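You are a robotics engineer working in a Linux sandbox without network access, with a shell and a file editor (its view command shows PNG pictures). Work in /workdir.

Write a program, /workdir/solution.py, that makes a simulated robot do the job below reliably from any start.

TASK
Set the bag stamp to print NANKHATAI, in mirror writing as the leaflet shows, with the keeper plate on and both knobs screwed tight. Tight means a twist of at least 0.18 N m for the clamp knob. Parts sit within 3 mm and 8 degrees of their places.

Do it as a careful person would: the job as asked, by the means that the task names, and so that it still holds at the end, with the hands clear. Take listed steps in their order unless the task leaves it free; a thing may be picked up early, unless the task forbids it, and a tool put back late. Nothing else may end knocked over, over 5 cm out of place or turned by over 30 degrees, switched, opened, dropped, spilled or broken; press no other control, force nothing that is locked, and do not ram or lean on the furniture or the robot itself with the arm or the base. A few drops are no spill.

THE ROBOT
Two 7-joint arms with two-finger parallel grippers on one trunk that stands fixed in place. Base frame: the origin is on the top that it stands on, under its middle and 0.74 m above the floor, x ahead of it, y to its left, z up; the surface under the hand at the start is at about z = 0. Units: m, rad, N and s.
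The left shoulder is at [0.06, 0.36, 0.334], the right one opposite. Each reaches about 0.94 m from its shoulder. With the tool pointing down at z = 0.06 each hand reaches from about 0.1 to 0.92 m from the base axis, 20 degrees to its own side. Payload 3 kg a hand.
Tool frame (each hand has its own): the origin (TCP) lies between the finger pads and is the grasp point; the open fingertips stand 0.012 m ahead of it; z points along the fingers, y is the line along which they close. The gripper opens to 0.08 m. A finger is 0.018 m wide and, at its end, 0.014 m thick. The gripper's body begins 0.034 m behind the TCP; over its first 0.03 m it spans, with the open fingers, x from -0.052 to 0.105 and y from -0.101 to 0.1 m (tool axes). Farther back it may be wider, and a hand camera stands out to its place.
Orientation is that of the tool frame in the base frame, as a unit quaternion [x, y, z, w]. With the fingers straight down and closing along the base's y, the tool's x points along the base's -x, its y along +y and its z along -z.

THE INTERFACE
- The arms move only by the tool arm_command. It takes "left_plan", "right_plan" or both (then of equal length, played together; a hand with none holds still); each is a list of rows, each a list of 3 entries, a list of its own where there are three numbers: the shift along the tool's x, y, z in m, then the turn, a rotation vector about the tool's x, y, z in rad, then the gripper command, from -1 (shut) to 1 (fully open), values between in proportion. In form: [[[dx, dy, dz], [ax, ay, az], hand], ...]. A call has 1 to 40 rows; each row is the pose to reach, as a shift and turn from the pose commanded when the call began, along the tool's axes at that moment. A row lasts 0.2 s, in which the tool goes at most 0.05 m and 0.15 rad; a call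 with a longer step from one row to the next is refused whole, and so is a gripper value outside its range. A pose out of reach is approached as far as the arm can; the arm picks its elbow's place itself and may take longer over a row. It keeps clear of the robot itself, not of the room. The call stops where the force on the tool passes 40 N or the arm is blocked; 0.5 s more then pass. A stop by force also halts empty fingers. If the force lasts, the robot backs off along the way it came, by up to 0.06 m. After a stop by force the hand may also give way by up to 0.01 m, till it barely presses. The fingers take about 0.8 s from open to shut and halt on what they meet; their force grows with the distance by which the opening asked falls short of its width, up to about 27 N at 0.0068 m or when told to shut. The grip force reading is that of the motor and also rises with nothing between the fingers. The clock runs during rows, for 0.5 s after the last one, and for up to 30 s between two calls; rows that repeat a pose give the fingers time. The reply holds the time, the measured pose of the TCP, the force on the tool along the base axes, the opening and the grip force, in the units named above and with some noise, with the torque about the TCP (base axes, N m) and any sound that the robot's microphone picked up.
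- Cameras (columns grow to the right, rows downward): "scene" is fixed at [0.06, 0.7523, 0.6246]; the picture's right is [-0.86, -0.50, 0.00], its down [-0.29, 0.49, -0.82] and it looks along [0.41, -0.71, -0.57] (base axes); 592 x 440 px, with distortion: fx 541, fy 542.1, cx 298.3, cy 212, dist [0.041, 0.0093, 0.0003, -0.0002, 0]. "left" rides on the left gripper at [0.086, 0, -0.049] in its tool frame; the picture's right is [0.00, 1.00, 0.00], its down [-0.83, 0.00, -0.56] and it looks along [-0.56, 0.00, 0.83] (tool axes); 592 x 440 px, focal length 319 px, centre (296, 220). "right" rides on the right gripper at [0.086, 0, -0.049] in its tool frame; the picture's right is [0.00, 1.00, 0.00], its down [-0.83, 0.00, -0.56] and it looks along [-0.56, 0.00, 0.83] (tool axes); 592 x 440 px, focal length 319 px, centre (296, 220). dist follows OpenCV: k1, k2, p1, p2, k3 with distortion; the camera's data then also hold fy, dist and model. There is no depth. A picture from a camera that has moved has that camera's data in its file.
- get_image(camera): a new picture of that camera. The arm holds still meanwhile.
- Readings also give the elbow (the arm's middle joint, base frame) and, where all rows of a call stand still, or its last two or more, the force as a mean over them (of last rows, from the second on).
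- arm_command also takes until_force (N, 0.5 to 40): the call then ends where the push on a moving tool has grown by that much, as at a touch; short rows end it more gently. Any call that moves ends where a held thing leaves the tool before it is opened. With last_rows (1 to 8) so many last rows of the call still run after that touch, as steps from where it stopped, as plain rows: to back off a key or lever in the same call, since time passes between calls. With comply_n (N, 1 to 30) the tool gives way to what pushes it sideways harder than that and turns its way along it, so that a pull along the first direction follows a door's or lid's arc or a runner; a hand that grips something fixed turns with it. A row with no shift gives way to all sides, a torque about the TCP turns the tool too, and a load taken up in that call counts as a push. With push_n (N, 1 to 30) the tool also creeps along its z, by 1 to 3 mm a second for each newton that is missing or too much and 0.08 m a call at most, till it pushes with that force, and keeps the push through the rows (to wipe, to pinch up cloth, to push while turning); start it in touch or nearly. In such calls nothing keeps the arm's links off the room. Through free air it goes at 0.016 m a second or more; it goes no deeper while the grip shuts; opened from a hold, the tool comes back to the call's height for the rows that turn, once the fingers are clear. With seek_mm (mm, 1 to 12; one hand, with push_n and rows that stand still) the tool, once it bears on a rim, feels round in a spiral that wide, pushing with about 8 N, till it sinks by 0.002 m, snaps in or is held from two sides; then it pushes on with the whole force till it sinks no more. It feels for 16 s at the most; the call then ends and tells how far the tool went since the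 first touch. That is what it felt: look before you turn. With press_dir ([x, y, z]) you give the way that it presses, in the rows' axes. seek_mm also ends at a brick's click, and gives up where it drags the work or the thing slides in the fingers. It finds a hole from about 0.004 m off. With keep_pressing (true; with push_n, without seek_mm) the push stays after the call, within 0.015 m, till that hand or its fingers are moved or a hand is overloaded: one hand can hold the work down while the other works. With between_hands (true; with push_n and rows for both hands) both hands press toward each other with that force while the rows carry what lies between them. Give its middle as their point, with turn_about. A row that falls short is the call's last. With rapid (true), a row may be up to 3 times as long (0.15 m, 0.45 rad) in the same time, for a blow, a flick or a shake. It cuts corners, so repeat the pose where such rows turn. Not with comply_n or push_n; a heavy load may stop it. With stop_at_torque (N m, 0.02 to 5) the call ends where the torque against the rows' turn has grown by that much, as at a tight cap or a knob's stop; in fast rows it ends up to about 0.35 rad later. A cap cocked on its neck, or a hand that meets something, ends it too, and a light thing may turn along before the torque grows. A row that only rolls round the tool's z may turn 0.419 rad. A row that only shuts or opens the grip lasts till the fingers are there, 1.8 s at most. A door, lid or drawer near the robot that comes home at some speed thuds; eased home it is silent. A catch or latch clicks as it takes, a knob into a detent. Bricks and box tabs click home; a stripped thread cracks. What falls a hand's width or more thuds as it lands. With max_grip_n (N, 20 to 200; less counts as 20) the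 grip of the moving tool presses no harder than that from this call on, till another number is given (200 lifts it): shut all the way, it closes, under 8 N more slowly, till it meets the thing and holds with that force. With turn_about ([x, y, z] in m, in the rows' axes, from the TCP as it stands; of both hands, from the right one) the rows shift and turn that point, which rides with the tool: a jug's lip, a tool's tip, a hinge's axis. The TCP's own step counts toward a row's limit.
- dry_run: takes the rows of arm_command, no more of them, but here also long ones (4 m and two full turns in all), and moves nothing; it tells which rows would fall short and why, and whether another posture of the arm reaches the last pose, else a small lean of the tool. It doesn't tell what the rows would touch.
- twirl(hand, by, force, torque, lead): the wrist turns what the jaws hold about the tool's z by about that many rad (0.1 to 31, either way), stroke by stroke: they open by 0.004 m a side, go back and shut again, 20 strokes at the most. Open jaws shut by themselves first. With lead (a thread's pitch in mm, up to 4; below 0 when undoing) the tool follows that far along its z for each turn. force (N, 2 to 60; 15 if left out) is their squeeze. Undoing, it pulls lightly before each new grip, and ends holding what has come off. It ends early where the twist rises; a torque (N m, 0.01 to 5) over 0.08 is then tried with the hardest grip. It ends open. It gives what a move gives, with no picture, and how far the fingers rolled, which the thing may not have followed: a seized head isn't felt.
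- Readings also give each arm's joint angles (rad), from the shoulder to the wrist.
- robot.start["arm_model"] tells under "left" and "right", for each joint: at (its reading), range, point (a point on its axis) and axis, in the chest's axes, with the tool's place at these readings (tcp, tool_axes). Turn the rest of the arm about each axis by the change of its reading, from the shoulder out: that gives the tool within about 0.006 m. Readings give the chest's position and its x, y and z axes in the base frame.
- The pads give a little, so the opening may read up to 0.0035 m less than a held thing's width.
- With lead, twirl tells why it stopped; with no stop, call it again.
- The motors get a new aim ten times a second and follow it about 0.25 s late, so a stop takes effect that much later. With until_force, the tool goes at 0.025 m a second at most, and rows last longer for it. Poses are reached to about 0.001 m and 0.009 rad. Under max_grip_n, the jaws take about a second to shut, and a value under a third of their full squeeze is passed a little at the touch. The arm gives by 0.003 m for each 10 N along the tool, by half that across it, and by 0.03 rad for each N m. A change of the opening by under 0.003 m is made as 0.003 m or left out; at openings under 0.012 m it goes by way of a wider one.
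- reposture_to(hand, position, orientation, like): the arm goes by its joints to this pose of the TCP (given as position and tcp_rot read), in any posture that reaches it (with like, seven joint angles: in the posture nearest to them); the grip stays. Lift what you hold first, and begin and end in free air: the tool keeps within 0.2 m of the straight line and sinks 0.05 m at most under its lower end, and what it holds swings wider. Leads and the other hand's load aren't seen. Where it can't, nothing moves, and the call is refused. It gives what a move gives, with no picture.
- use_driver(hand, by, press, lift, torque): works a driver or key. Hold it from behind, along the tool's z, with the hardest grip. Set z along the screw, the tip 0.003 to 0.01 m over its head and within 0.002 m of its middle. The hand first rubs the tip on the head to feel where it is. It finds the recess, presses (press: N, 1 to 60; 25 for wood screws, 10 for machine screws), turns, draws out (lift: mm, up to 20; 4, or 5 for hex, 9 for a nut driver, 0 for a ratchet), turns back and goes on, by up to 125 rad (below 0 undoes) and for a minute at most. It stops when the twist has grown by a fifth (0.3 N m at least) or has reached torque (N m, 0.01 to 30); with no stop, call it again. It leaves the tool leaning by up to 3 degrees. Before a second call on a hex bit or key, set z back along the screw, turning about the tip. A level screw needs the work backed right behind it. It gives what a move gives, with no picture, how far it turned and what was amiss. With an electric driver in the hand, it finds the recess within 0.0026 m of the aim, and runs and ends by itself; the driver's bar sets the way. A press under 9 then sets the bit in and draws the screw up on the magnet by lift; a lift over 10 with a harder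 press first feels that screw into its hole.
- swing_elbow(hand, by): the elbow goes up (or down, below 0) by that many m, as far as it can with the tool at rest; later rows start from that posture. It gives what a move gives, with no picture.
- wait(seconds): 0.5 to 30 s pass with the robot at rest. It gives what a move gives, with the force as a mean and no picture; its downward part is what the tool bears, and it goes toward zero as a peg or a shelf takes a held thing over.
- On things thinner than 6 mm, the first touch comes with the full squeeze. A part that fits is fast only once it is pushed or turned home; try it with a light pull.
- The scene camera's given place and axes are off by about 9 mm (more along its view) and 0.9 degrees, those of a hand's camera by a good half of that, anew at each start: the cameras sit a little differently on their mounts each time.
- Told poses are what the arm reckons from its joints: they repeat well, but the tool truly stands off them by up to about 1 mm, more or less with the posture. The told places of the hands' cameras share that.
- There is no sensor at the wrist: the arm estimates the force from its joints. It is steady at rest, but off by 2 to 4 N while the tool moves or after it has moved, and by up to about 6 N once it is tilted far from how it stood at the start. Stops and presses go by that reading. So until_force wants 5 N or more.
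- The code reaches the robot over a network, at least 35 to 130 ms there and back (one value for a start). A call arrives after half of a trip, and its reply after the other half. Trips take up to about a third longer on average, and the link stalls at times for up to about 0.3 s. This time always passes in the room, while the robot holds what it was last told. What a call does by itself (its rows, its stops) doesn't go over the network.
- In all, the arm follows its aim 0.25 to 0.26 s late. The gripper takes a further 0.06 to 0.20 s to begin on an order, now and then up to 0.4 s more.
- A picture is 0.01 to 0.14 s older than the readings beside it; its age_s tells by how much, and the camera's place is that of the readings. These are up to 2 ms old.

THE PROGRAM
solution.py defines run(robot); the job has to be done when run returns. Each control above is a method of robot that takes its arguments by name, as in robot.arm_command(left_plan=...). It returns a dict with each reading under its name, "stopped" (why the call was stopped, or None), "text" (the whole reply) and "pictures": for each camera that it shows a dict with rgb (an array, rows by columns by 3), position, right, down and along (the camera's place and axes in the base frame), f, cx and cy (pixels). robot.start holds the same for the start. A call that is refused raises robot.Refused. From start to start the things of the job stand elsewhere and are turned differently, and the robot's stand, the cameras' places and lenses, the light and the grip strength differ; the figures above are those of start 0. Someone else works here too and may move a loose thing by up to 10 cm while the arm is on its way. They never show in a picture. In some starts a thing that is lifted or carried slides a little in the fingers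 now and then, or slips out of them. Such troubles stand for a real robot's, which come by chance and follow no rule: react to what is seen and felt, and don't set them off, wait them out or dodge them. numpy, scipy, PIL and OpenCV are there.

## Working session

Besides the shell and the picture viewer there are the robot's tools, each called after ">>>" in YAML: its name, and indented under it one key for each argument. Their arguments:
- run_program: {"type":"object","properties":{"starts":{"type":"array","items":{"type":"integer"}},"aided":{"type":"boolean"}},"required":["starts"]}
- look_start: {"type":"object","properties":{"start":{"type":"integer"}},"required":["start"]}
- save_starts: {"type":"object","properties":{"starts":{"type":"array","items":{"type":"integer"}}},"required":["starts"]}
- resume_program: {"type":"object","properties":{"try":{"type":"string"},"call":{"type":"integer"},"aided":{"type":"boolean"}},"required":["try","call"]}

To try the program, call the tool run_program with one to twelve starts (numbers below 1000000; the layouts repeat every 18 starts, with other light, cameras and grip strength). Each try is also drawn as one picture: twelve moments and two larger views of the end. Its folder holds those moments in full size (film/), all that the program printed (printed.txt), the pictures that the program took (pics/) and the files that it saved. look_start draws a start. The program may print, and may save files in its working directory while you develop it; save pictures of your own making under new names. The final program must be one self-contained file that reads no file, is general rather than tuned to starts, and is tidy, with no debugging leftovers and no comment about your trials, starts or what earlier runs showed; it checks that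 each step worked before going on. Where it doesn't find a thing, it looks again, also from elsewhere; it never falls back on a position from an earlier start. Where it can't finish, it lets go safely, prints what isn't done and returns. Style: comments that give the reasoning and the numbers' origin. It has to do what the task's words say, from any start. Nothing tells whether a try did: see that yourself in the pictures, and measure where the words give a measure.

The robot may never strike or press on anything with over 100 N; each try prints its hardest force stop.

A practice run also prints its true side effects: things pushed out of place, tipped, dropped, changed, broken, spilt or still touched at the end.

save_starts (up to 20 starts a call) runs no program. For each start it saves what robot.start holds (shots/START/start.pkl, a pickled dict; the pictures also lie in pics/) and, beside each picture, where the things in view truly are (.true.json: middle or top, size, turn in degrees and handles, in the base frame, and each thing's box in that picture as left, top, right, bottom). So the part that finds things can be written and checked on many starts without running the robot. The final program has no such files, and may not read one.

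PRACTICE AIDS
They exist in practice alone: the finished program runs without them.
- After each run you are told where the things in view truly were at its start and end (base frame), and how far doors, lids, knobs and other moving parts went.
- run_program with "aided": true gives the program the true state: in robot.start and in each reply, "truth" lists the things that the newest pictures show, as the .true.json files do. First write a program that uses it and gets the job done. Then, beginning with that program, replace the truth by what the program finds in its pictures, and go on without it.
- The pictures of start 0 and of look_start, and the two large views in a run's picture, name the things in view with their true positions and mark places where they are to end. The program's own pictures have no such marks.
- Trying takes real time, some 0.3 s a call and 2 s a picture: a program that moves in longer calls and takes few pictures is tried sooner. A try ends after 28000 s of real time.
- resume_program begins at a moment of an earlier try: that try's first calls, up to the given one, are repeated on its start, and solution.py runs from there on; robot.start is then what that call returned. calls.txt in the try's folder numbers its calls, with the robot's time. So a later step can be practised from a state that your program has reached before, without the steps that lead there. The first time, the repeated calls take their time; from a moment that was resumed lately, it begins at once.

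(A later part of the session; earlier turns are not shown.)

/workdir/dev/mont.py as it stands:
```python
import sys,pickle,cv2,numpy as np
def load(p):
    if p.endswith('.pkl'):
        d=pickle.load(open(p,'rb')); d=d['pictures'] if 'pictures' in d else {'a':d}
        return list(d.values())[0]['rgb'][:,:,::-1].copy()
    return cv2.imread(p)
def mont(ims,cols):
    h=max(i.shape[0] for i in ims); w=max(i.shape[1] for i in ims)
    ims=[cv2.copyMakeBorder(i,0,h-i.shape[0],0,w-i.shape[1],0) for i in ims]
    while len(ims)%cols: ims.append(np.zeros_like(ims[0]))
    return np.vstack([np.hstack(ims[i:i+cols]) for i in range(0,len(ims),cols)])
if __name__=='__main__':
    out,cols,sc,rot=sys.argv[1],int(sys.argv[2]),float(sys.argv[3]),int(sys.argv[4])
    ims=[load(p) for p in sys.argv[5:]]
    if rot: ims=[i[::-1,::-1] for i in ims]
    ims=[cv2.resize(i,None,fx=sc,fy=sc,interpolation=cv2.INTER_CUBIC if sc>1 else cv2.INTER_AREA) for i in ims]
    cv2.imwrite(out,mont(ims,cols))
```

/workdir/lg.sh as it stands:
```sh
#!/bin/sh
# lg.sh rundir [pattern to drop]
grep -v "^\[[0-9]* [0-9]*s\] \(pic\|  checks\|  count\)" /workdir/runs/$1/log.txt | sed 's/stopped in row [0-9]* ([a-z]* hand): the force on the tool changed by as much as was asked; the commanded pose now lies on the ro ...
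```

```bash
cd /workdir; cat dev/p2_vision.py
```

```text
# ----------------------------------------------------------------------------------------------
# Pictures
# ----------------------------------------------------------------------------------------------

# Where the hand camera is said to sit; its axes are the picture's right, down and along.
CAMERA_LEAN = 34.2 * DEG
MOUNT = shift(0.086, 0, -0.0485) @ spin(1, -CAMERA_LEAN) @ spin(2, np.pi / 2)


def ramp(x, zero, one):
    return np.clip((x - zero) / (one - zero), 0, 1).astype(np.float32)


def blur(image, sigma):
    return cv2.GaussianBlur(image, (0, 0), sigma)


def sample(image, px):
    """The image at these (column, row) places, interpolated."""
    px = np.asarray(px, np.float32)
    grid = px.reshape(len(px), -1, 2)
    out = cv2.remap(image, grid, None, cv2.INTER_LINEAR, borderMode=cv2.BORDER_REPLICATE)
    return out.reshape(px.shape[:-1] + image.shape[2:])


def fixed(px):
    """Pixel places in sixteenths, as OpenCV draws them."""
    return np.clip(np.rint(px * 16), -1e6, 1e6).astype(np.int32)


def fill_hull(image, px, value):
    cv2.fillConvexPoly(image, cv2.convexHull(fixed(px)), value, shift=4)


class Camera:
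    """What is learnt about a hand camera: where it really sits, and how it shows the table's wood."""

    def __init__(self):
        self.mount = MOUNT
        self.wood = None


class View:
    """A picture of a hand camera, with maps of how much each pixel looks like each material.

    The maps come from the ratios green/red and blue/green, counted from those of the wood, since
    ratios hardly change with shade. In logs, grey things lie at (0.21, 0.33), the green board at
    (0.55, 0.09), brass at (-0.03, -0.75) and the blocks' cream at (0.10, 0.08). Sunlight shifts
    all of them by up to 0.07, so cream is counted from the wood close by.
    """

    def __init__(self, picture, camera, in_hand):
        self.camera, self.f = camera, picture["f"]
        self.centre = np.array([picture["cx"], picture["cy"]]) - 0.5
        axes = np.column_stack([picture[k] for k in ("right", "down", "along")])
        self.tool = pose(picture["position"], Rotation.from_matrix(axes).as_matrix()) @ inv(MOUNT)
        self.in_hand = in_hand.grown(0.001).at(self.tool)
        self.rgb = blur(picture["rgb"].astype(np.float32), 0.6) + 2
        self.size = np.array(self.rgb.shape[1::-1])
        r, g, b = np.log(blur(self.rgb, 0.6)).transpose(2, 0, 1)
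        u, v = g - r, b - g
        if camera.wood is None:
            wood = (u < -0.1) & (u > -0.6) & (v < -0.2) & (v > -0.7)
            camera.wood = np.median(u[wood]), np.median(v[wood])
        u, v = u - camera.wood[0], v - camera.wood[1]
        red = ramp(u, -0.2, -0.6)
        wood = (np.abs(u) < 0.1) & (np.abs(v) < 0.15)
        light = g - np.median(g[wood] if wood.mean() > 0.03 else g)
        # An opening wider than a block takes the blocks off the wood.
        filled = np.where(blur((u < -0.1).astype(np.float32), 2) > 0.03, 1, blur(u, 2))
        ground = ndimage.grey_opening(filled, 75).clip(-0.1, 0.04)
        grey = ramp(v, 0.08, 0.22) * ramp(u, 0.0, 0.1) * ramp(u, 0.46, 0.36)
        # Where red and cream blend, and where a block's side mirrors the wood in front of
        # something grey, the ratios are those of wood; both count as cream.
        pale = ramp(u - ground, 0.02, 0.06) * ramp(u + v, 0.46, 0.32)
        cream = np.maximum.reduce([pale, ndimage.grey_closing(blur(grey, 1), 61) - grey,
                                   ndimage.grey_dilation(red, 5) * ramp(u + v, 0.3, 0.15)])
        maps = {
            "wood": wood,
            "grey": grey,
            "dark": grey * ramp(light, -0.1, -0.4),
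            "green": ramp(u - 0.62 * v, 0.15, 0.35) * ramp(u, 0.2, 0.4),
            "brass": ramp(v, -0.25, -0.55) * ramp(u, -0.35, -0.2),
            "pale": pale * ramp(g - ndimage.grey_opening(blur(g, 2), 75), 0.05, 0.15),
            "cream": cream * (1 - red),
            "red": red,
        }
        self.maps = {cue: np.uint8(255 * image) for cue, image in maps.items()}

    def amount(self, cue, px):
        """How much these places look like the material, from 0 to 1."""
        return sample(self.maps[cue], px) / np.float32(255)

    @property
    def T(self):
        return self.tool @ self.camera.mount

    @property
    def eye(self):
        return self.T[:3, 3]

    def depth(self, points):
        return (points - self.eye) @ self.T[:3, 2]

    def project(self, points):
        T = self.T
        p = (points - T[:3, 3]) @ T[:3, :3]
        return p[..., :2] / np.maximum(p[..., 2:], 1e-3) * self.f + self.centre

    def on_plane(self, px, z):
        """Where the rays through these pixels meet the level z."""
        px = np.asarray(px, float)
        rays = np.concatenate([(px - self.centre) / self.f, np.ones_like(px[..., :1])], -1)
        rays = rays @ self.T[:3, :3].T
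        return self.eye + rays * (z - self.eye[2]) / np.minimum(rays[..., 2:], -1e-3)

    def shows(self, points, hidden=NOTHING, margin=3):
        """Which points lie in the picture, and not behind the hand or those boxes."""
        px = self.project(points)
        inside = ((px > margin) & (px < self.size - 1 - margin)).all(-1)
        return inside & ~(self.in_hand + hidden).hide(self.eye, points)

    def steepness(self, point):
        """The sine of the angle at which the camera looks down on the point."""
        return (self.eye[2] - point[2]) / norm(self.eye - point)


# ----------------------------------------------------------------------------------------------
# The shapes of the things, in mm as measured in calibrated pictures; z = 0 is their underside
# ----------------------------------------------------------------------------------------------

@dataclass
class Edges:
    """Points along a shape's edges.

    Each has the edge's direction, the normal of the face that it bounds, the normal of a face that
    must be turned away for it to count (or zero), and the map that is high on its face and low
    beside it ("" for any contrast).
    """
    points: np.ndarray
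    along: np.ndarray
    normal: np.ndarray
    averted: np.ndarray
    cue: np.ndarray

    @staticmethod
    def line(a, b, normal, cue="", averted=(0, 0, 0), spacing=2.5):
        """From a to b, which runs counterclockwise round the face; corners are left out."""
        a, b = np.array(a, float), np.array(b, float)
        count = max(1, round(norm(b - a) / spacing))
        points = a + np.outer((np.arange(count) + 0.5) / count, b - a)
        each = lambda v: np.tile(np.array(v, float), (count, 1))
        return Edges(points * MM, each((b - a) / norm(b - a)), each(normal), each(averted),
                     np.full(count, cue, object))

    @staticmethod
    def face(corners, cue="", spacing=2.5):
        """Round a flat face whose corners are given counterclockwise."""
        corners = np.array(corners, float)
        normal = np.cross(corners, np.roll(corners, -1, 0)).sum(0)
        return Edges.join(Edges.line(a, b, normal / norm(normal), cue, spacing=spacing)
                          for a, b in zip(corners, np.roll(corners, -1, 0)))

    @staticmethod
    def prism(outline, z0, z1, cue, spacing=2.5):
        """Where an upright prism of one colour stands out: its top or bottom edge, by the view."""
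        lines, up = [], np.array([0, 0, 1.0])
        for a, b in zip(outline, np.roll(outline, -1, 0)):
            wall = np.cross(np.r_[b - a, 0], up) / norm(b - a)
            for p, q, z, normal, averted in ((a, b, z1, up, wall), (b, a, z1, wall, up),
                                             (a, b, z0, wall, -up)):
                lines.append(Edges.line((*p, z), (*q, z), normal, cue, averted, spacing))
        return Edges.join(lines)

    @staticmethod
    def join(parts):
        return Edges(*map(np.concatenate, zip(*(vars(part).values() for part in parts))))

    def __add__(self, other):
        return Edges.join([self, other])

    def __getitem__(self, which):
        return Edges(*(values[which] for values in vars(self).values()))

    def at(self, T):
        directions = (v @ T[:3, :3].T for v in (self.along, self.normal, self.averted))
        return Edges(carry(T, self.points), *directions, self.cue)


@dataclass
class Shape:
    """Edges to fit, boxes to keep clear of, and convex parts to paint in the colour `cue`.

    A block also has its letter's outlines. `mark` is the point that a blob of colour gives away.
    """
    edges: Edges
    solid: Boxes
    cue: str = ""
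    parts: list = field(default_factory=list)
    glyph: list = field(default_factory=list)
    mark: tuple = (0, 0, 0)

    @property
    def corners(self):
        return np.vstack(self.parts)

    def middle(self, T):
        return carry(T, self.solid.T[:, :3, 3].mean(0))

    def rest(self, T, level):
        """The pose T, raised or lowered till the shape touches that level."""
        return shift(z=level - carry(T, self.corners)[:, 2].min()) @ T


def oblong(x, y):
    return np.array([(-x, -y), (x, -y), (x, y), (-x, y)], float)


def circle(radius, count=24):
    angles = np.arange(count) * 2 * np.pi / count
    return radius * np.c_[np.cos(angles), np.sin(angles)]


def raised(outline, z):
    return np.c_[outline, np.full(len(outline), z)]


def solid_of(*layers):
    """The corners of a convex part, from pairs of an outline and its height."""
    return np.vstack([raised(outline, z) for outline, z in layers]) * MM


WORD = "NANKHATAI"
TYPE_HEIGHT, BODY_TOP, FOOT_TOP = 31, 28, 10

# The mirrored letters as seen from above with their tops toward +y; holes run clockwise.
GLYPHS = {
    "N": [[(-6, -8), (-3.3, -8), (3.4, 1.8), (3.4, -8), (6, -8), (6, 8), (3.3, 8), (-3.4, -1.8),
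           (-3.4, 8), (-6, 8)]],
    "A": [[(-6, -8), (-3.3, -8), (-2.2, -4), (2.2, -4), (3.3, -8), (6, -8), (6, -6.7), (1.3, 8),
           (-1.3, 8), (-6, -6.7)], [(-1.3, -1.4), (0, 2), (1.3, -1.4)]],
    "K": [[(-6, 5.3), (0.8, -0.3), (-6, -6), (-6, -8), (-3.3, -8), (3.4, -2.7), (3.4, -8), (6, -8),
           (6, 8), (3.4, 8), (3.4, 2.5), (-3.3, 8), (-6, 8)]],
    "H": [[(-6, -8), (-3.4, -8), (-3.4, -1.3), (3.4, -1.3), (3.4, -8), (6, -8), (6, 8), (3.4, 8),
           (3.4, 1.3), (-3.4, 1.3), (-3.4, 8), (-6, 8)]],
    "T": [[(-1.3, -8), (1.3, -8), (1.3, 5.5), (6, 5.5), (6, 8), (-6, 8), (-6, 5.5), (-1.3, 5.5)]],
    "I": [oblong(1.3, 8)],
    "L": [[(-6, -8), (6, -8), (6, 8), (3.4, 8), (3.4, -5.5), (-6, -5.5)]],
    "E": [[(-6, -8), (6, -8), (6, 8), (-6, 8), (-6, 5.5), (3.4, 5.5), (3.4, 1.3), (-4, 1.3),
           (-4, -1.3), (3.4, -1.3), (3.4, -5.5), (-6, -5.5)]],
}
SAME_UPSIDE_DOWN = "NHI"
HALF_TURN = spin(2, np.pi)


def block_shape(glyph):
    """A block: a foot 14 x 24 with a chamfer below, a body 14 x 19 with a bevel, and the letter."""
    profile = [(-12, 1.5), (12, 1.5), (12, 10), (9.5, 10), (9.5, 27), (-9.5, 27), (-9.5, 10), (-12, 10)]
    half = Edges.face([(7, y, z) for y, z in profile])
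    for y, z0, z1 in ((12, 1.5, 10), (9.5, 10, 27)):
        half += Edges.face([(7, y, z0), (-7, y, z0), (-7, y, z1), (7, y, z1)])
    for a, b, wall in (((7, 12, 10), (-7, 12, 10), (0, 1, 0)), ((7, 9.5, 27), (-7, 9.5, 27), (0, 1, 0)),
                       ((7, -9.5, 27), (7, 9.5, 27), (1, 0, 0))):
        half += Edges.line(a, b, (0, 0, 1), averted=wall)
    edges = half + half.at(HALF_TURN) + Edges.face(raised(oblong(5.5, 10.5)[::-1], 0))
    glyph = [np.array(outline, float) for outline in glyph]
    for outline in glyph:
        edges += Edges.prism(outline, BODY_TOP, TYPE_HEIGHT, "red", 2.0)
    parts = [solid_of((oblong(5.5, 10.5), 0), (oblong(7, 12), 1.5), (oblong(7, 12), FOOT_TOP)),
             solid_of((oblong(7, 9.5), FOOT_TOP), (oblong(7, 9.5), 27), (oblong(6, 8.5), BODY_TOP))]
    solid = Boxes.mm((-7, 7, -12, 12, 0, FOOT_TOP), (-7, 7, -9.5, 9.5, FOOT_TOP, TYPE_HEIGHT))
    return Shape(edges, solid, "cream", parts, glyph, (0, 0, 0.0295))


BLOCKS = {letter: block_shape(glyph) for letter, glyph in GLYPHS.items()}
BLANK = block_shape([])     # a block whose letter is not known
BEVEL = Edges.face(raised(oblong(6, 8.5), BODY_TOP))    # its upper edge, which only shows close up

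# A knob is a knurled disc with a threaded hole right through and a collar 2 mm high beneath.
KNOB_TOP, RIM, COLLAR, BORE = 12, circle(12.6), circle(7), circle(3.2, 12)
KNOB = Shape(Edges.join(Edges.face(raised(outline, z), spacing=2.0) for outline, z in (
                 (RIM, KNOB_TOP), (BORE, KNOB_TOP), (RIM[::-1], 2), (COLLAR[::-1], 0), (BORE[::-1], 0)))
             + Edges.join(Edges.line((*a, z), (*b, z), np.r_[a + b, 0] / norm(a + b), averted=(0, 0, up))
                          for a, b in zip(RIM, np.roll(RIM, -1, 0)) for z, up in ((2, -1), (KNOB_TOP, 1))),
             Boxes.mm((-12, 12, -5, 5, 0, KNOB_TOP)).at(spin(2, np.arange(4) * np.pi / 4)),
             "dark", [solid_of((COLLAR, 0), (RIM, 2), (RIM, KNOB_TOP))], mark=(0, 0, 0.007))

# The holder has nine pockets 18 mm apart and 10 mm deep between bevelled dividers, and two studs.
HOLDER_TOP, POCKET_FLOOR, PITCH, STUD_X, STUD_TOP = 18, 8, 18, 115, 33
HOLDER = Shape(Edges.face(raised(oblong(133, 26), HOLDER_TOP), "grey", 3.0),
               Boxes.mm((-133, 133, -26, 26, 0, HOLDER_TOP),
                        *[(x - 3, x + 3, -3, 3, HOLDER_TOP, STUD_TOP) for x in (-STUD_X, STUD_X)]))
HOLLOW = Boxes.mm((-133, 133, -26, 26, 0, POCKET_FLOOR),      # the holder without its dividers
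                  *[(x0 * s, x1 * s, y0 * s, y1 * s, 0, HOLDER_TOP) for s in (-1, 1)
                    for x0, x1, y0, y1 in ((-133, 133, 12.5, 26), (79.5, 133, -12.5, 12.5))])
DIVIDERS = Edges.join(Edges.line((x + dx, -10, z), (x + dx, 10, z), normal, spacing=4.0)
                      for x in (np.arange(8) - 3.5) * PITCH
                      for dx, z, normal in ((0.5, 18, (0, 0, 1)), (1.5, 17, (0.7, 0, 0.7))))
POCKETS = Shape(HOLDER.edges + DIVIDERS + DIVIDERS.at(HALF_TURN), HOLLOW)

PLATE_TOP = 4
PLATE = Shape(Edges.prism(oblong(133, 20.9), 0, PLATE_TOP, "brass", 3.0)
              + Edges.prism(oblong(80.3, 10.4)[::-1], 0, PLATE_TOP, "brass", 2.0),
              Boxes.mm(*[(x0 * s, x1 * s, y0 * s, y1 * s, 0, PLATE_TOP) for s in (-1, 1)
                         for x0, x1, y0, y1 in ((-133, 133, 10.5, 21), (80.5, 133, -10.5, 10.5))]),
              "brass", [solid_of((oblong(133, 21), 0), (oblong(133, 21), PLATE_TOP))])
RESTS = Boxes.mm(*[(x - 5, x + 5, -30, 30, -12, 0) for x in (-70, 70)])   # under the plate at first

MAT = Shape(Edges.prism(oblong(110, 110), 0, 8, "grey", 5.0), Boxes.mm((-110, 110, -110, 110, 0, 8)))
BOARD = Shape(Edges.prism(oblong(140, 85), 0, 8, "green", 5.0), Boxes.mm((-140, 140, -85, 85, 0, 8)))

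# The leaflet is an A3 sheet that leans back by 27 degrees from its foot line, which runs along y.
LEAFLET = Shape(Edges.face([(0, 210, 0), (0, -210, 0), (135, -210, 265), (135, 210, 265)], "grey", 5.0),
                Boxes.mm((0.5, 12, -211, 211, 0, 298)).at(spin(1, 27 * DEG))
                + Boxes.mm((70, 195, -211, 211, 0, 130)))
< truncated lines 318-361 >
def fit_edges(views, shape, place, spread, reaches, others=NOTHING):
    """Robust least squares over a few numbers, all starting at 0, that place a shape in pictures.

    place(numbers) gives the shape's pose, or one for each view; spread tells how far off each
    number may be; others are further boxes that hide edges. Returns the numbers, the share of the
    visible edge points that found their edge, and how many did.
    """
    spread = np.asarray(spread, float)
    poses = lambda x: np.broadcast_to(place(x), (len(views), 4, 4))
    x = np.zeros(len(spread))
    for reach in reaches:
        # The shape's own boxes are shrunk a little, so that they don't hide their own edges.
        inner = shape.solid.grown(-0.001)
        found = [find_edges(view, shape.edges, T, reach, inner.at(T) + others)
                 for view, T in zip(views, poses(x))]

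        def misses(x):
            return np.concatenate([
                np.sum((view.project(carry(T, shape.edges.points[index])) - px) * outward, 1)
                for view, T, (index, px, outward, _) in zip(views, poses(x), found)])

        miss = misses(x)
        J = np.column_stack([(misses(x + d) - miss) / 1e-3 for d in np.diag(spread * 1e-3)])
        change = np.zeros(len(x))
        for scale in np.maximum(reach * np.array([1, 0.5, 0.3, 0.2, 0.2]), 0.5):
            # Neighbouring points err alike, so each counts as good to 1.5 px against the spread.
            weight = 1 / (1 + ((miss + J @ change) / scale) ** 2) ** 2 / 1.5 ** 2
            change = -np.linalg.solve(J.T * weight @ J + np.eye(len(x)), J.T * weight @ miss + x / spread)
        x = x + change * spread
    # An edge counts as found within a pixel, or close up within the shapes' own accuracy.
    near = [np.full(len(f[0]), max(1, 0.00055 * view.f / norm(view.eye - T[:3, 3])))
            for view, T, f in zip(views, poses(x), found)]
    hits = int(np.sum(np.abs(misses(x)) < np.concatenate(near)))
    return x, hits / max(sum(f[3] for f in found), 1), hits


def fit_level(views, shape, T, reaches, others=NOTHING, spread=(0.008, 0.008, 0.0002, 0.1)):
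    """Fits a shape that may slide and turn on its support. Returns the pose, share and hits."""
    about = shift(*shape.middle(T))
    place = lambda x: about @ flat(*x) @ inv(about) @ T
    x, share, hits = fit_edges(views, shape, place, spread, reaches, others)
    return place(x), share, hits


def fit_held(view, shape, held):
    """Where a held thing really is, in tool axes; also the share and number of edge points found.

    The pads fix its side and two of its turns. It may have turned about their axis and slid between
    them, above all downward. One view tells little along the line of sight, so the thing is taken
    to sit as before unless a fit that lets it slide is clearly better.
    """
    down = view.tool[2, :3] * [-1, 0, -1]
    down /= norm(down)
    across = np.cross([0, 1, 0], down)
    if shape.cue == "cream":
        shape = replace(shape, edges=shape.edges + BEVEL)
    reaches = [16, 10, 6, 4, 3] if shape is PLATE else [6, 4, 3, 2]     # the plate comes very close

    def fit(slid, tilted, spread):
        def moved(x):
            slide = (slid + x[0]) * down + x[1] * across + [0, x[2], 0]
            return shift(*slide) @ twist(np.r_[0, 0, 0, x[3:] + [0, tilted, 0]]) @ held

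        x, share, hits = fit_edges([view], shape, lambda x: view.tool @ moved(x), spread, reaches)
        return moved(x), share, hits

    quality = lambda found: found[1] * found[2]
    stayed = fit(0, 0, [0.0005, 0.0003, 0.0007, 0.015, 0.005, 0.015])
    slid = max((fit(by, tilt * DEG, [0.003, 0.002, 0.0007, 0.015, 0.06, 0.015])
                for by in (0, 0.003, 0.006, 0.009) for tilt in (0, -4, 4)), key=quality)
    return slid if quality(slid) > 1.25 * quality(stayed) else stayed


def fit_holder(view, shape, T, others):
    """Refits the holder in a close view. Its dividers show several edges side by side, so the fit
    starts from several places along it."""
    spread = (0.003, 0.003, 0.0003, 0.03)
    fits = [fit_level([view], shape, T @ shift(dx * MM, 0, -T[2, 3]), reaches, others, spread)
            for dx, reaches in ((0, [14, 8, 4, 2, 2]), *[(dx, [5, 3, 2, 2]) for dx in (0, -1.2, 1.2, -2.5, 2.5)])]
    return max(fits, key=lambda fit: fit[1] * fit[2])


def calibrate(camera, views, T):
    """Finds where the camera sits, and the holder with it, from views of it from all sides."""
    def place(x):
        # Moving the camera on its mount looks the same as moving the holder the other way.
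        return [view.T @ inv(view.tool @ MOUNT @ twist(x[:6])) @ T @ flat(*x[6:]) for view in views]

    # The mounts are said to be off by some 5 mm, more along the view, and by half a degree.
    spread = [0.005, 0.005, 0.008] + [0.5 * DEG] * 3 + [0.01, 0.01, 1e-5, 0.06]
    camera.mount = MOUNT
    x, share, _ = fit_edges(views, HOLDER, place, spread, [20, 20, 14, 8, 5, 3, 2, 2])
    camera.mount = MOUNT @ twist(x[:6])
    return T @ flat(*x[6:]), share


# ----------------------------------------------------------------------------------------------
# Finding large things in a map of the table
# ----------------------------------------------------------------------------------------------

CELL = 0.004
GRID = np.stack(np.meshgrid(np.arange(0.06, 0.74, CELL), np.arange(-0.68, 0.72, CELL), indexing="ij"), -1)


def table_map(views, cue, z):
    """A map on the level z from above: 1 where the material is, -1 where not, 0 where unseen."""
    points = raised(GRID.reshape(-1, 2), z)
    total, weights = np.zeros(len(points)), np.full(len(points), 1e-9)
    for view in views:
        weight = view.shows(points) / norm(points - view.eye) ** 6
        px = view.project(points).reshape(GRID.shape)
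        total += weight * (sample(blur(view.maps[cue], 1.2), px).ravel() / 127.5 - 1)
        weights += weight
    return (total / weights).reshape(GRID.shape[:2]).astype(np.float32)


def match_map(image, inside, border, yaws):
    """The place and turn at which the map is high in one rectangle and low in the rest of a larger.

    Both are (x0, x1, y0, y1) in mm. Returns x, y, yaw and a score that is 1 for a perfect match.
    """
    half = int(np.hypot(np.abs(border[:2]).max(), np.abs(border[2:]).max()) * MM / CELL) + 1
    offsets = (np.indices((2 * half + 1,) * 2).transpose(1, 2, 0) - half) * CELL / MM
    best = (0, 0, 0, -1)
    for yaw in yaws:
        x, y = (offsets @ rot(2, yaw)[:2, :2]).transpose(2, 0, 1)
        core, whole = ((x > a) & (x < b) & (y > c) & (y < d) for a, b, c, d in (inside, border))
        kernel = (core / core.sum() - (whole & ~core) / (whole & ~core).sum()) / 2
        score = cv2.filter2D(image, -1, kernel, borderType=cv2.BORDER_CONSTANT)
        if score.max() > best[3]:
            best = (*GRID[np.unravel_index(score.argmax(), score.shape)], yaw, score.max())
    return best


def find_oblong(views, shape, cue, x, y, z, least=0.4):
    """A thing of one colour with these half sizes and its top at z (mm), or None."""
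    *place, yaw, score = match_map(table_map(views, cue, z * MM), (-x, x, -y, y),
                                   (-x - 14, x + 14, -y - 14, y + 14), np.arange(0, 180, 3) * DEG)
    top = shape.edges.points[:, 2].max()
    return flat(*place, z * MM - top, yaw) if score > least else None


def find_plate(views, others=NOTHING):
    """The plate wherever it lies, from views from two sides; or None. It counts as level unless a
    tilt fits clearly better."""
    T = find_oblong(views, PLATE, "brass", 133, 21, 20)
    if T is None:
        return None
    level, tilted = (fit_edges(views, PLATE, lambda x: T @ twist(x), [0.01, 0.01, 0.015, tilt, tilt, 0.06],
                               [24, 16, 10, 6, 4, 3, 2, 2], others) for tilt in (1e-4, 0.1))
    x, share, _ = tilted if tilted[1] > 1.25 * level[1] else level
    return T @ twist(x) if share > 0.45 else None


def find_leaflet(views):
    """The leaflet's foot line: paper behind it, and none before it or to its sides."""
    x, y, yaw, score = match_map(table_map(views, "grey", 0), (0, 50, -212, 212),
                                 (-24, 50, -260, 260), np.arange(-21, 22, 3) * DEG)
    return flat(x, y, 0, yaw) if score > 0.4 else None


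# ----------------------------------------------------------------------------------------------
# Finding blocks and knobs by painting them
# ----------------------------------------------------------------------------------------------

RED_WEIGHT = 2.5    # red is told more surely than cream, whose sides take on the wood's colour


class Patch:
    """A square of a view round a point, `half` mm to each side, at `fine` pixels to the mm.

    `body` and `red` tell for each pixel how it speaks for (1) or against (-1) the shape's colour and
    red; both are 0 outside the picture and behind the hand. `letter` is what it says for a letter's
    field, which need not be red all over.
    """

    def __init__(self, view, point, cue, half, fine):
        self.view, self.size = view, int(2 * half * fine)
        self.scale = fine * view.depth(point) / MM / view.f
        self.origin = view.project(point) - self.size / 2 / self.scale
        px = self.origin + np.stack(np.meshgrid(*[np.arange(self.size)] * 2), -1) / self.scale
        self.seen = ((px > 0) & (px < view.size - 1)).all(-1).astype(np.float32)
        for corners in view.in_hand.corners:
            fill_hull(self.seen, self.project(corners), 0)
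        self.body, self.red = ((2 * view.amount(c, px) - 1) * self.seen for c in (cue, "red"))
        self.letter = np.maximum(RED_WEIGHT * self.red, self.body).clip(min=-0.5)

    def project(self, points):
        return (self.view.project(points) - self.origin) * self.scale

    def paint(self, shape, T):
        """An image that is 1 on the shape's body and 2 on its letter."""
        image = np.zeros((self.size, self.size), np.uint8)

        def letter():
            for z in np.linspace(BODY_TOP, TYPE_HEIGHT, 3):
                outlines = [self.project(carry(T, raised(line, z) * MM)) for line in shape.glyph]
                cv2.fillPoly(image, [fixed(px) for px in outlines], 2, shift=4)

        faces_camera = carry(inv(T), self.view.eye)[2] > BODY_TOP * MM
        if shape.glyph and not faces_camera:
            letter()
        for part in shape.parts:
            fill_hull(image, self.project(carry(T, part)), 1)
        if shape.glyph and faces_camera:
            letter()
        return image

    def evidence(self, shape, T):
        """The sum of what speaks for the shape there, and the number of pixels seen of it."""
        image = self.paint(shape, T)
        return np.array([self.body[image == 1].sum() + self.letter[image == 2].sum(),
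                         self.seen[image > 0].sum() + 1])


LETTER_FIELD = block_shape([oblong(6.5, 8.5)])

# What a blob of each colour may give away: a block's letter, a block whose letter faces away, a knob.
ANY_LETTER = block_shape([oblong(6, 8)])
SOUGHT = {"red": ANY_LETTER, "pale": replace(ANY_LETTER, mark=(0, 0, 0.013)), "dark": KNOB}

# How a thing may lie, and whether it then leans on something. A block stands, lies on its broad
# side, or on its narrow side with the letter 8 degrees down, as its foot is the wider part.
BLOCK_LIES = ([(np.eye(4), False), (spin(1, np.pi / 2), False), (spin(0, 98 * DEG), False),
               (spin(0, np.pi), False)]
              + [(spin(axis, angle * DEG), True) for axis in (0, 1) for angle in (25, 62, 118)]
              + [(spin(1, np.pi / 2) @ spin(2, angle * DEG), True) for angle in (-28, 28)])
KNOB_LIES = [(np.eye(4), False), (spin(0, np.pi / 2), False), (spin(0, 20 * DEG), True),
             (spin(0, 40 * DEG), True)]


def guess_poses(view, px, shape, level):
    """For each way that the thing at this blob may lie, the pose that matches best and whether it
    leans; the best first."""
    is_block = shape is not KNOB
    patch = Patch(view, view.on_plane(px, level + 0.015), shape.cue, 46 if is_block else 34, 0.8)
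    steps = np.array(list(itertools.product(range(-7, 8), repeat=2)))
    moved = np.array([np.roll([patch.body, patch.letter], -step, (2, 1)).ravel() for step in steps])
    guesses = []
    for lie, leans in BLOCK_LIES if is_block else KNOB_LIES:
        poses, paintings = [], []
        for yaw in np.arange(0, 360, 10 if is_block else 30) * DEG:
            T = shape.rest(spin(2, yaw) @ lie, level)
            mark = carry(T, shape.mark)
            poses.append(shift(*view.on_plane(px, mark[2]) - mark) @ T)
            image = patch.paint(shape, poses[-1])
            paintings.append(np.ravel([image == 1, image == 2]))
        scores = np.array(paintings, np.float32) @ moved.T
        k, step = np.unravel_index(scores.argmax(), scores.shape)
        mark = carry(poses[k], shape.mark)
        T = shift(*view.on_plane(px + steps[step] / patch.scale, mark[2]) - mark) @ poses[k]
        guesses.append((scores.max(), T, leans))
    return [guess[1:] for guess in sorted(guesses, key=lambda guess: -guess[0])]


def fit_lying(views, shape, T, level, leans, reaches, others=NOTHING):
    """Fits a small thing that touches the level; only a leaning one may change its tilt."""
    about, tilt = shift(*shape.middle(T)), 0.2 if leans else 1e-4
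    place = lambda x: shape.rest(about @ twist(np.r_[x[:2], 0, x[2:]]) @ inv(about) @ T, level)
    x, share, hits = fit_edges(views, shape, place, [0.003, 0.003, tilt, tilt, 0.15], reaches, others)
    return place(x), share, hits


def read_letter(views, T):
    """The letter whose outline correlates best with the red on a block, and the block's pose with
    that letter's top toward +y; also that correlation and its lead over the next best reading.

    Pictures disagree by up to a millimetre, so each may shift by that much.
    """
    readings = [(letter, turned) for letter in BLOCKS
                for turned in ([T] if letter in SAME_UPSIDE_DOWN else [T, T @ HALF_TURN])]
    scores, weights = np.zeros(len(readings)), 1e-9
    for view in views:
        patch = Patch(view, carry(T, BLANK.mark), "cream", 18, 3)
        field = (patch.paint(LETTER_FIELD, T) == 2) & (patch.seen > 0)
        if field.sum() < 0.7 * (patch.paint(LETTER_FIELD, T) == 2).sum() + 100:
            continue
        drawn = [blur((patch.paint(BLOCKS[letter], turned) == 2).astype(np.float32), patch.scale)[field]
                 for letter, turned in readings]
        shown = [np.roll(patch.red, step, (0, 1))[field]
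                 for step in itertools.product(range(-4, 5), repeat=2)]
        drawn, shown = (a - a.mean(1, keepdims=True) for a in map(np.array, (drawn, shown)))
        weight = field.sum() / patch.scale ** 2
        scores += weight * (drawn @ shown.T / (np.outer(norm(drawn), norm(shown)) + 1e-6)).max(1)
        weights += weight
    second, best = np.argsort(scores)[-2:]
    return *readings[best], scores[best] / weights, (scores[best] - scores[second]) / weights
```

```bash
cd /workdir; ./lg.sh 025_start25 | grep -n "nothing\|take\|put down\|is on" | head -80; echo; ./lg.sh 025_start32 | grep -n "nothing\|take\|put down\|is on\|met some\|lower.*TOUCH" | head -80
```

```text
29:[95 164s] take block N [0.25 0.09 0.02] right c1.3 w19/29 tilt 0 roll 0 at [ 0.  0. 26.] low 22.0
36:[116 193s] letter 1 (N) is on
37:[116 193s] take block A [0.32 0.13 0.02] right c1.7 w19/29 tilt -0 roll 0 at [-4.  0. 26.] low 22.0
43:[137 230s] letter 2 (A) is on
44:[137 230s] take block [0.47 0.15 0.01] left c9.9 w24/34 tilt -3 roll -0 at [-10.   0.  10.] low 4.5
47:[150 250s] put down block [0.35 0.03 0.02] tilt -3.020305231601841
50:[161 264s] take block [0.35 0.03 0.01] left c4.5 w19/29 tilt -30 roll -0 at [-10.   0.  26.] low 2.1
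53:[174 283s] put down block [0.36 0.03 0.03] tilt 58.00782144432402
56:[186 300s] take block N [0.36 0.03 0.01] left c1.3 w19/29 tilt 0 roll 0 at [-4.  0. 26.] low 14.0
63:[208 330s] letter 3 (N) is on
65:[212 336s] PRINT nothing can be taken for letter 4 (K)
79:[263 433s] PRINT nothing can be taken for letter 4 (K)
93:[308 520s] take block K [0.35 0.33 0.01] left c2.4 w19/29 tilt 0 roll -0 at [-4.  0. 26.] low 14.0
95:[318 534s] REFUSED reposture_to it found no way there; nothing moved
100:[332 552s] letter 4 (K) is on
101:[332 552s] take block H [0.35 0.22 0.02] left c1.7 w19/29 tilt 0 roll -0 at [ 4. -0. 26.] low 22.0
109:[355 597s] letter 5 (H) is on
110:[355 597s] take block A [0.34 0.18 0.02] left c1.7 w19/29 tilt -0 roll 0 at [-4.  0. 26.] low 22.0
119:[379 649s] letter 6 (A) is on
120:[379 649s] take block T [0.42 0.1  0.02] left c1.0 w19/29 tilt 0 roll 0 at [-4.  0. 26.] low 22.0
126:[400 676s] letter 7 (T) is on
127:[400 676s] take block A [0.22 0.26 0.01] left c3.0 w19/29 tilt -3 roll -0 at [-4.  0. 26.] low 13.5
130:[411 693s] REFUSED reposture_to it found no way there; nothing moved
138:[428 733s] letter 8 (A) is on
139:[428 733s] take block I [0.45 0.25 0.02] left c1.1 w19/29 tilt -0 roll 0 at [-4.  0. 26.] low 22.0
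145:[450 762s] letter 9 (I) is on
146:[458 777s] take plate [ 0.34 -0.31  0.02] right c2.3 w42/52 tilt -0 roll -0 at [-14.   0.   7.] low 15.4
148:[469 794s] REFUSED reposture_to it found no way there; nothing moved
153:[482 813s] the keeper plate is on
154:[482 813s] take knob [ 0.39 -0.41  0.01] right c1.3 w25/35 tilt 0 roll -0 at [ 0.  0. 16.] low 12.0
187:[596 1016s] knob 1 is on
190:[609 1032s] PRINT nothing can be taken for knob 2
195:[634 1079s] take knob [ 0.38 -0.26  0.01] right c1.4 w25/35 tilt 0 roll -0 at [ 0.  0. 16.] low 12.0
228:[752 1271s] knob 2 is on

28:[84 150s] take block [0.29 0.09 0.01] left c4.6 w19/29 tilt -30 roll 0 at [-10.   0.  26.] low 2.1
31:[98 174s] put down block [0.29 0.06 0.03] tilt 56.47385572829746
35:[109 192s] take block [0.37 0.08 0.01] left c5.4 w19/29 tilt -30 roll -0 at [-10.   0.  26.] low 2.1
38:[123 211s] put down block [0.36 0.06 0.03] tilt 59.77188740834974
41:[135 230s] take block N [0.37 0.07 0.01] left c1.1 w19/29 tilt 0 roll 0 at [ 0.  0. 26.] low 14.0
47:[157 258s] letter 1 (N) is on
48:[157 258s] take block A [0.43 0.15 0.02] left c1.1 w19/29 tilt -0 roll -0 at [-4.  0. 26.] low 22.0
52:[174 283s] lower TOUCH above 1.9 [ 0.4 -0.9  1.7]
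54:[178 287s] letter 2 (A) is on
55:[178 287s] take block [0.22 0.29 0.01] left c12.0 w19/29 tilt -9 roll -0 at [-12.   0.  20.] low 5.7
56:[187 301s] lower TOUCH above 17.0 [ 0.4 -0.9  3.4]
57:[187 301s] PRINT the hand met something over the block
61:[204 333s] take block [0.22 0.3  0.01] left c13.4 w19/29 tilt -3 roll -0 at [-10.   0.  22.] low 4.5
62:[212 342s] lower TOUCH above 19.7 [ 1.  -1.4  2.3]
63:[212 342s] PRINT the hand met something over the block
68:[234 389s] PRINT nothing can be taken for letter 3 (N)
75:[262 458s] REFUSED reposture_to it found no way there; nothing moved
76:[263 460s] REFUSED reposture_to it found no way there; nothing moved
77:[264 462s] REFUSED reposture_to it found no way there; nothing moved
78:[264 462s] PRINT the right arm refuses reposture_to: it found no way there; nothing moved
86:[293 514s] PRINT nothing can be taken for letter 3 (N)
103:[349 626s] take block [0.22 0.3  0.01] left c16.1 w24/34 tilt 45 roll -0 at [-14.   0.   6.] low 6.2
104:[357 637s] PRINT there is no room to take the block that way
106:[364 650s] take block [0.22 0.3  0.01] left c14.6 w24/34 tilt -0 roll 0 at [-14.   0.   0.] low 9.0
109:[378 674s] put down block [0.32 0.31 0.03] tilt 0.031921761213034805
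111:[385 690s] lower TOUCH above 1.9 [-0.8 -1.   2.1]
112:[389 694s] take block [0.34 0.31 0.02] left c4.5 w19/29 tilt -30 roll -0 at [-10.   0.  26.] low 10.1
116:[402 711s] put down block [0.48 0.4  0.03] tilt 58.00120592386448
119:[414 730s] take block [0.21 0.33 0.01] left c11.1 w14/24 tilt -7 roll 0 at [-0.  6.  8.] low 5.1
123:[428 751s] put down block [0.33 0.31 0.03] tilt -7.026158860692547
126:[437 774s] lower TOUCH above 2.4 [-0.8 -0.4  1.3]
127:[441 778s] take block [0.33 0.31 0.02] left c5.4 w14/24 tilt -32 roll 0 at [ 0.  8. 24.] low 9.9
130:[453 794s] put down block [0.52 0.3  0.03] tilt 58.98276190906981
133:[464 810s] take block N [0.52 0.3  0.01] left c1.4 w19/29 tilt -0 roll 0 at [-4.  0. 26.] low 14.0
137:[483 836s] lower TOUCH above 1.6 [ 0.6 -1.2  1.6]
139:[487 840s] letter 3 (N) is on
140:[487 840s] take block K [0.23 0.16 0.02] left c2.1 w19/29 tilt 0 roll 0 at [-4.  0. 26.] low 22.0
147:[510 874s] letter 4 (K) is on
148:[510 874s] take block H [0.37 0.18 0.02] left c1.7 w19/29 tilt 0 roll -0 at [-4.  0. 26.] low 22.0
152:[530 905s] lower TOUCH above 1.8 [-1.  -1.7  1. ]
154:[534 908s] letter 5 (H) is on
155:[534 908s] take block A [0.47 0.4  0.01] left c1.1 w19/29 tilt 0 roll 0 at [-4.  0. 26.] low 14.0
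159:[551 932s] lower TOUCH above 1.4 [-1.3 -0.9  1.8]
161:[555 936s] letter 6 (A) is on
162:[555 936s] take block T [0.45 0.33 0.01] left c1.3 w19/29 tilt 0 roll 0 at [-4.  0. 26.] low 14.0
168:[576 968s] letter 7 (T) is on
169:[576 968s] take block A [0.29 0.06 0.01] left c1.3 w19/29 tilt 0 roll -0 at [-4.  0. 26.] low 14.0
175:[597 995s] letter 8 (A) is on
176:[597 995s] take block I [0.32 0.17 0.02] left c1.8 w19/29 tilt -0 roll 0 at [ 4. -0. 26.] low 22.0
181:[614 1018s] lower TOUCH above 1.3 [0.8 0.5 2.5]
183:[618 1021s] letter 9 (I) is on
184:[626 1035s] take plate [ 0.35 -0.3   0.02] right c2.8 w42/52 tilt -0 roll -0 at [14. -0.  7.] low 14.8
188:[644 1061s] lower TOUCH above 6.0 [ 0.4  0.2 -2.1]
190:[648 1065s] the keeper plate is on
191:[648 1065s] take knob [ 0.35 -0.41  0.01] right c1.5 w25/35 tilt -0 roll -0 at [ 0.  0. 16.] low 12.0
195:[665 1088s] lower TOUCH above 0.8 [ 0.7  0.5 -0.2]
199:[679 1112s] lower TOUCH above 7.0 [0.9 0.4 0.4]
224:[764 1259s] knob 1 is on
225:[764 1259s] take knob [ 0.25 -0.45  0.01] right c1.8 w25/35 tilt 0 roll -0 at [ 0.  0. 16.] low 4.0
227:[776 1277s] REFUSED reposture_to it found no way there; nothing moved
230:[786 1291s] lower TOUCH above 0.6 [-0.9  0.8  0. ]
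234:[800 1311s] lower TOUCH above 7.0 [-0.3 -1.4  1.5]
259:[884 1464s] knob 2 is on
```

```bash
cd /workdir; cat dev/p6_debug.py; cat dev/an.py; cat dev/t45.py
```

```text
# ---- development only ----
import resource, pickle, time, traceback, builtins
np.set_printoptions(precision=2, suppress=True, linewidth=200)
_LOG = open("log.txt", "w"); _D = dict(job=None, n=0, calls=0, t=0, truth={})
def log(*a):
    builtins.print(f"[{_D['calls']} {_D['t']:.0f}s]", *a, file=_LOG, flush=True)
def print(*a):
    log("PRINT", *a); builtins.print(*a)
def _plan(p):
    P = p.thing.T @ p.grasp
    return f"{p.arm.name} c{p.cost:.1f} w{p.width*1e3:.0f}/{p.opening*1e3:.0f} tilt {np.arcsin(P[2,0])/DEG:.0f} roll {np.arcsin(P[2,1])/DEG:.0f} at {(p.grasp[:3,3]*1e3).round(0)} low {lowest(P,HAND_OUTLINE)*1e3:.1f}"
Plan.__repr__ = _plan
def _err(th, truth):
    tr = [t for t in truth if "tilt" in t and ("block" in t["name"]) == th.is_block and ("plate" in t["name"]) == (th.shape is PLATE)]
    if not tr: return ""
    c = carry(th.T, [0, 0, .0155 if th.is_block else .002 if th.shape is PLATE else .006]); t = min(tr, key=lambda t: norm(c - t["centre"]))
    return f"<{t['name'][6:8]} t{t['tilt']} e{((c - t['centre'])*1e3).round(1)}>"
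def _thing(th, truth):
    return f"{th}@{(th.middle*1e3).round(0)} t{np.arccos(th.T[2,2].clip(-1,1))/DEG:.0f}{'L'*th.leans}{'' if th.sure else '?'} {_err(th, truth)}"
class _Robot:
    def __init__(s, r): s.r = r; s.start = r.start; s.Refused = r.Refused
    def __getattr__(s, name):
        def call(**k):
            try: o = getattr(s.r, name)(**k)
            except s.r.Refused as e: log("REFUSED", name, e); raise
            if _D["calls"] % 100 == 0: log("clock", time.strftime("%H:%M:%S"), "cpu %.0f" % time.process_time(), "rss", resource.getrusage(0).ru_maxrss // 1024)
            _D["calls"] += 1; _D["t"] = o.get("time", _D["t"])
            if name == "get_image":
                job = _D["job"]; p = dict(o["pictures"][k["camera"]]); rgb = p.pop("rgb"); cam = job.cameras[k["camera"]]
                _D["last"] = o.get("truth", [])
                for t in _D["last"]: _D["truth"][t["name"], tuple(t["centre"])] = t
                p.update(label=traceback.extract_stack()[-3].name, arm=k["camera"], width=job.arm.width, truth=o.get("truth"), png=cv2.imencode(".png", rgb)[1], mount=cam.mount, wood=cam.wood, state=_state(job))
                with open("pics.pkl", "ab") as f: pickle.dump(p, f)
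                log("pic", _D["n"], p["label"], k["camera"]); _D["n"] += 1
            elif name == "dry_run":
                if "fall short" in o["text"]: log("DRY", o["text"])
            else:
                if o.get("stopped") and "until_force" not in k: log("STOPPED", name, o["stopped"])
                for line in o["text"].split("\n"):
                    if "sound" in line or "heard" in line or "thud" in line: log("SOUND", line)
            return o
        return call
def _pack(th):
    return th and (next(k for k, s in {**BLOCKS, "blank": BLANK, "knob": KNOB, "plate": PLATE}.items() if s is th.shape), th.T, th.level, th.leans, th.sure, th.letter, th.looks)
def _state(job):
    sc = job.scene
    return dict(large={k: getattr(sc, k) for k in ("holder", "leaflet", "mat", "board", "plate_home")}, boxes={k: (getattr(sc, k).T, getattr(sc, k).half) for k in ("cloth",)},
                plate=_pack(sc.plate), loose=[_pack(t) for t in sc.loose], fitted={p.name: _pack(t) for p, t in sc.fitted.items()}, carried=_pack(job.carried), held=job.held,
                cams={k: (c.mount, c.wood) for k, c in job.cameras.items()}, q=(job.left.q, job.right.q), call=_D["calls"], arm=job.arm.name, tight=[p.name for p in job.tight], width=getattr(job, "width", 0), openings=(job.left.opening, job.right.opening))
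_init = Job.__init__
def _job(self, robot): _init(self, _Robot(robot)); _D["job"] = self
Job.__init__ = _job
def _wrap(name):
    f = getattr(Scene, name)
    def g(self, *a, **k):
        before = {id(t): t.sure for t in self.loose}; old = list(self.loose); t0 = time.process_time(); r = f(self, *a, **k)
        if name == "update" or not _D.get("seen"):
            _D["seen"] = 1; truth = _D["last"] if name == "update" and len(a[0]) == 1 else list(_D["truth"].values())
            if Scene.checks: log("  checks", str(Scene.checks).replace("np.float64", "")); Scene.checks.clear()
            for t in self.loose:
                if before.get(id(t)) is None or before[id(t)] and not t.sure: log("  new " if id(t) not in before else "  doubt", _thing(t, truth), str(getattr(t, "dbg", "")[:3]).replace("np.float64", ""))
            gone = [t for t in old if t not in self.loose and self.things().distance(t.middle) > 0.004]
            if gone: log("  gone", [_thing(t, []) for t in gone])
            log("  count", len(self.blocks), len(self.knobs), len(self.fitted), "cpu %.1f" % (time.process_time() - t0))
        return r
    setattr(Scene, name, g)
_wrap("update"); _wrap("discover")
# analysis helpers: load a run's picture stream, rebuild scenes, draw overlays
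import sys,time,pickle,glob; sys.path.insert(0,'/workdir/dev')
from mont import mont
for f in ('p1_motion','p2_vision','p3_scene','p4_plan','p5_task'): exec(compile(open(f'/workdir/dev/{f}.py').read(),f,'exec'))
np.set_printoptions(precision=2,suppress=True,linewidth=190)
def log(*a): print(*a)
SH={**BLOCKS,'blank':BLANK,'knob':KNOB,'plate':PLATE}; PL={p.name:p for p in places()}
def load(run):
    out=[]
    with open(f'/workdir/runs/{run}/pics.pkl','rb') as f:
        while 1:
            try: out.append(pickle.load(f))
            except EOFError: return out
def unpack(t): return t and Thing(SH[t[0]],*t[1:])
def scene(p):
    st=p['state']; sc=Scene()
    for k,v in st['large'].items(): setattr(sc,k,v)
    sc.cloth=Boxes(*st['boxes']['cloth'])
    sc.plate=unpack(st['plate']); sc.loose=[unpack(t) for t in st['loose']]; sc.fitted={PL[k]:unpack(t) for k,t in st['fitted'].items()}
    return sc
def cams(P):
    out={}
    for k,(m,w) in P[-1]['state']['cams'].items(): out[k]=Camera(); out[k].mount,out[k].wood=m,w
    return out
def view(p,C):
    p=dict(p); p['rgb']=cv2.imdecode(p['png'],1); v=View(p,C[p['arm']],fingers(p['width'])); v.p=p; return v
def draw(v,items,sc=1,crop=None,size=220):
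    im=v.p['rgb'].copy(); o=np.zeros(2)
    if crop is not None:
        o=np.clip(np.rint(v.project(np.array(crop))-size/2),0,np.maximum(v.size-size,0)).astype(int); im=im[o[1]:o[1]+size,o[0]:o[0]+size]
    im=cv2.resize(im,None,fx=sc,fy=sc,interpolation=cv2.INTER_CUBIC if sc>=1 else cv2.INTER_AREA)
    for shape,T,*col in items:
        e=shape.edges; pts=carry(T,e.points); own=((v.eye-pts)/norm(v.eye-pts)[:,None])@T[:3,:3]
        ok=(np.sum(own*e.normal,1)>.12)&(np.sum(own*e.averted,1)<.08)&(v.depth(pts)>.02)
        for q in v.project(pts[ok]): cv2.circle(im,tuple(np.rint((q-o+.5)*sc-.5).astype(int).tolist()),int(sc>1.5),col[0] if col else (0,255,255),-1)
    return im
def overlay(p,C,sc=1,after=None,**k):
    v=view(p,C); s=scene(after or p); st=p['state']
    items=[(t.shape,t.T,(0,255,255) if t.sure else (255,0,255)) for t in s.loose+[s.plate] if t]
    if s.holder is not None: items+=[(POCKETS,s.holder,(0,255,0))]+[(t.shape,s.holder@t.T,(0,128,255)) for t in s.fitted.values()]
    if st['carried']: items.append((SH[st['carried'][0]],v.tool@(after or p)['state']['held'],(255,255,0)))
    return draw(v,items,sc,**k)
def show(ims,cols,name='a'): cv2.imwrite(f'/workdir/v/{name}.png',mont([np.ascontiguousarray(i[:,:,::-1]) if i.ndim==3 else cv2.cvtColor(i,cv2.COLOR_GRAY2BGR) for i in ims],cols))
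class FR: pass
def arms(p,s,sc):
    r=FR(); r.start=pickle.load(open(f'/workdir/shots/{s}/start.pkl','rb')); L,R=Arm(r,'left',sc),Arm(r,'right',sc); L.other,R.other=R,L
    for a,q in zip((L,R),p['state']['q']): a.q=q; a.T=a.aim=a.chain.tool(q)
    return L,R
if __name__=='__main__' and sys.argv[0].endswith('an.py'):
    P=load(sys.argv[1]); C=cams(P); idx=eval('list('+sys.argv[2]+')'); sc=float(sys.argv[4]) if len(sys.argv)>4 else 1; ims=[]
    for i in idx:
        im=draw(view(P[i],C),[],sc) if 'raw' in sys.argv else overlay(P[i],C,sc,P[min(i+1,len(P)-1)] if 'after' in sys.argv else None)
        cv2.putText(im,f"{i} {P[i]['label']}",(5,18),0,0.6,(0,255,0),2); ims.append(im)
    show(ims,int(sys.argv[3]))
import pickle,sys,numpy as np
for run in sys.argv[1:]:
    print(run); last={}
    with open(f'/workdir/runs/{run}/pics.pkl','rb') as f:
        i=0
        while True:
            try: p=pickle.load(f)
            except EOFError: break
            tr=p['truth'] or []; h=[t for t in tr if 'holder' in t['name']]
            if h:
                h=h[0]
                for t in tr:
                    if 'knob' in t['name'] and t['centre'][2]>.025:
                        a=np.radians(h['yaw']); d=np.array(t['centre'][:2])-h['centre'][:2]; x=d@[np.cos(a),np.sin(a)]
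                        if abs(abs(x)-.115)<.004:
                            k=x>0; v=(round((t['yaw']-h['yaw'])%360,1),round(t['centre'][2]*1e3,1))
                            if k not in last or abs(v[0]-last[k][0])>.6: print('  pic',i,'call',p['state']['call'],p['label'],'stud',k,v,'holder',h['yaw'])
                            last[k]=v
            i+=1
```

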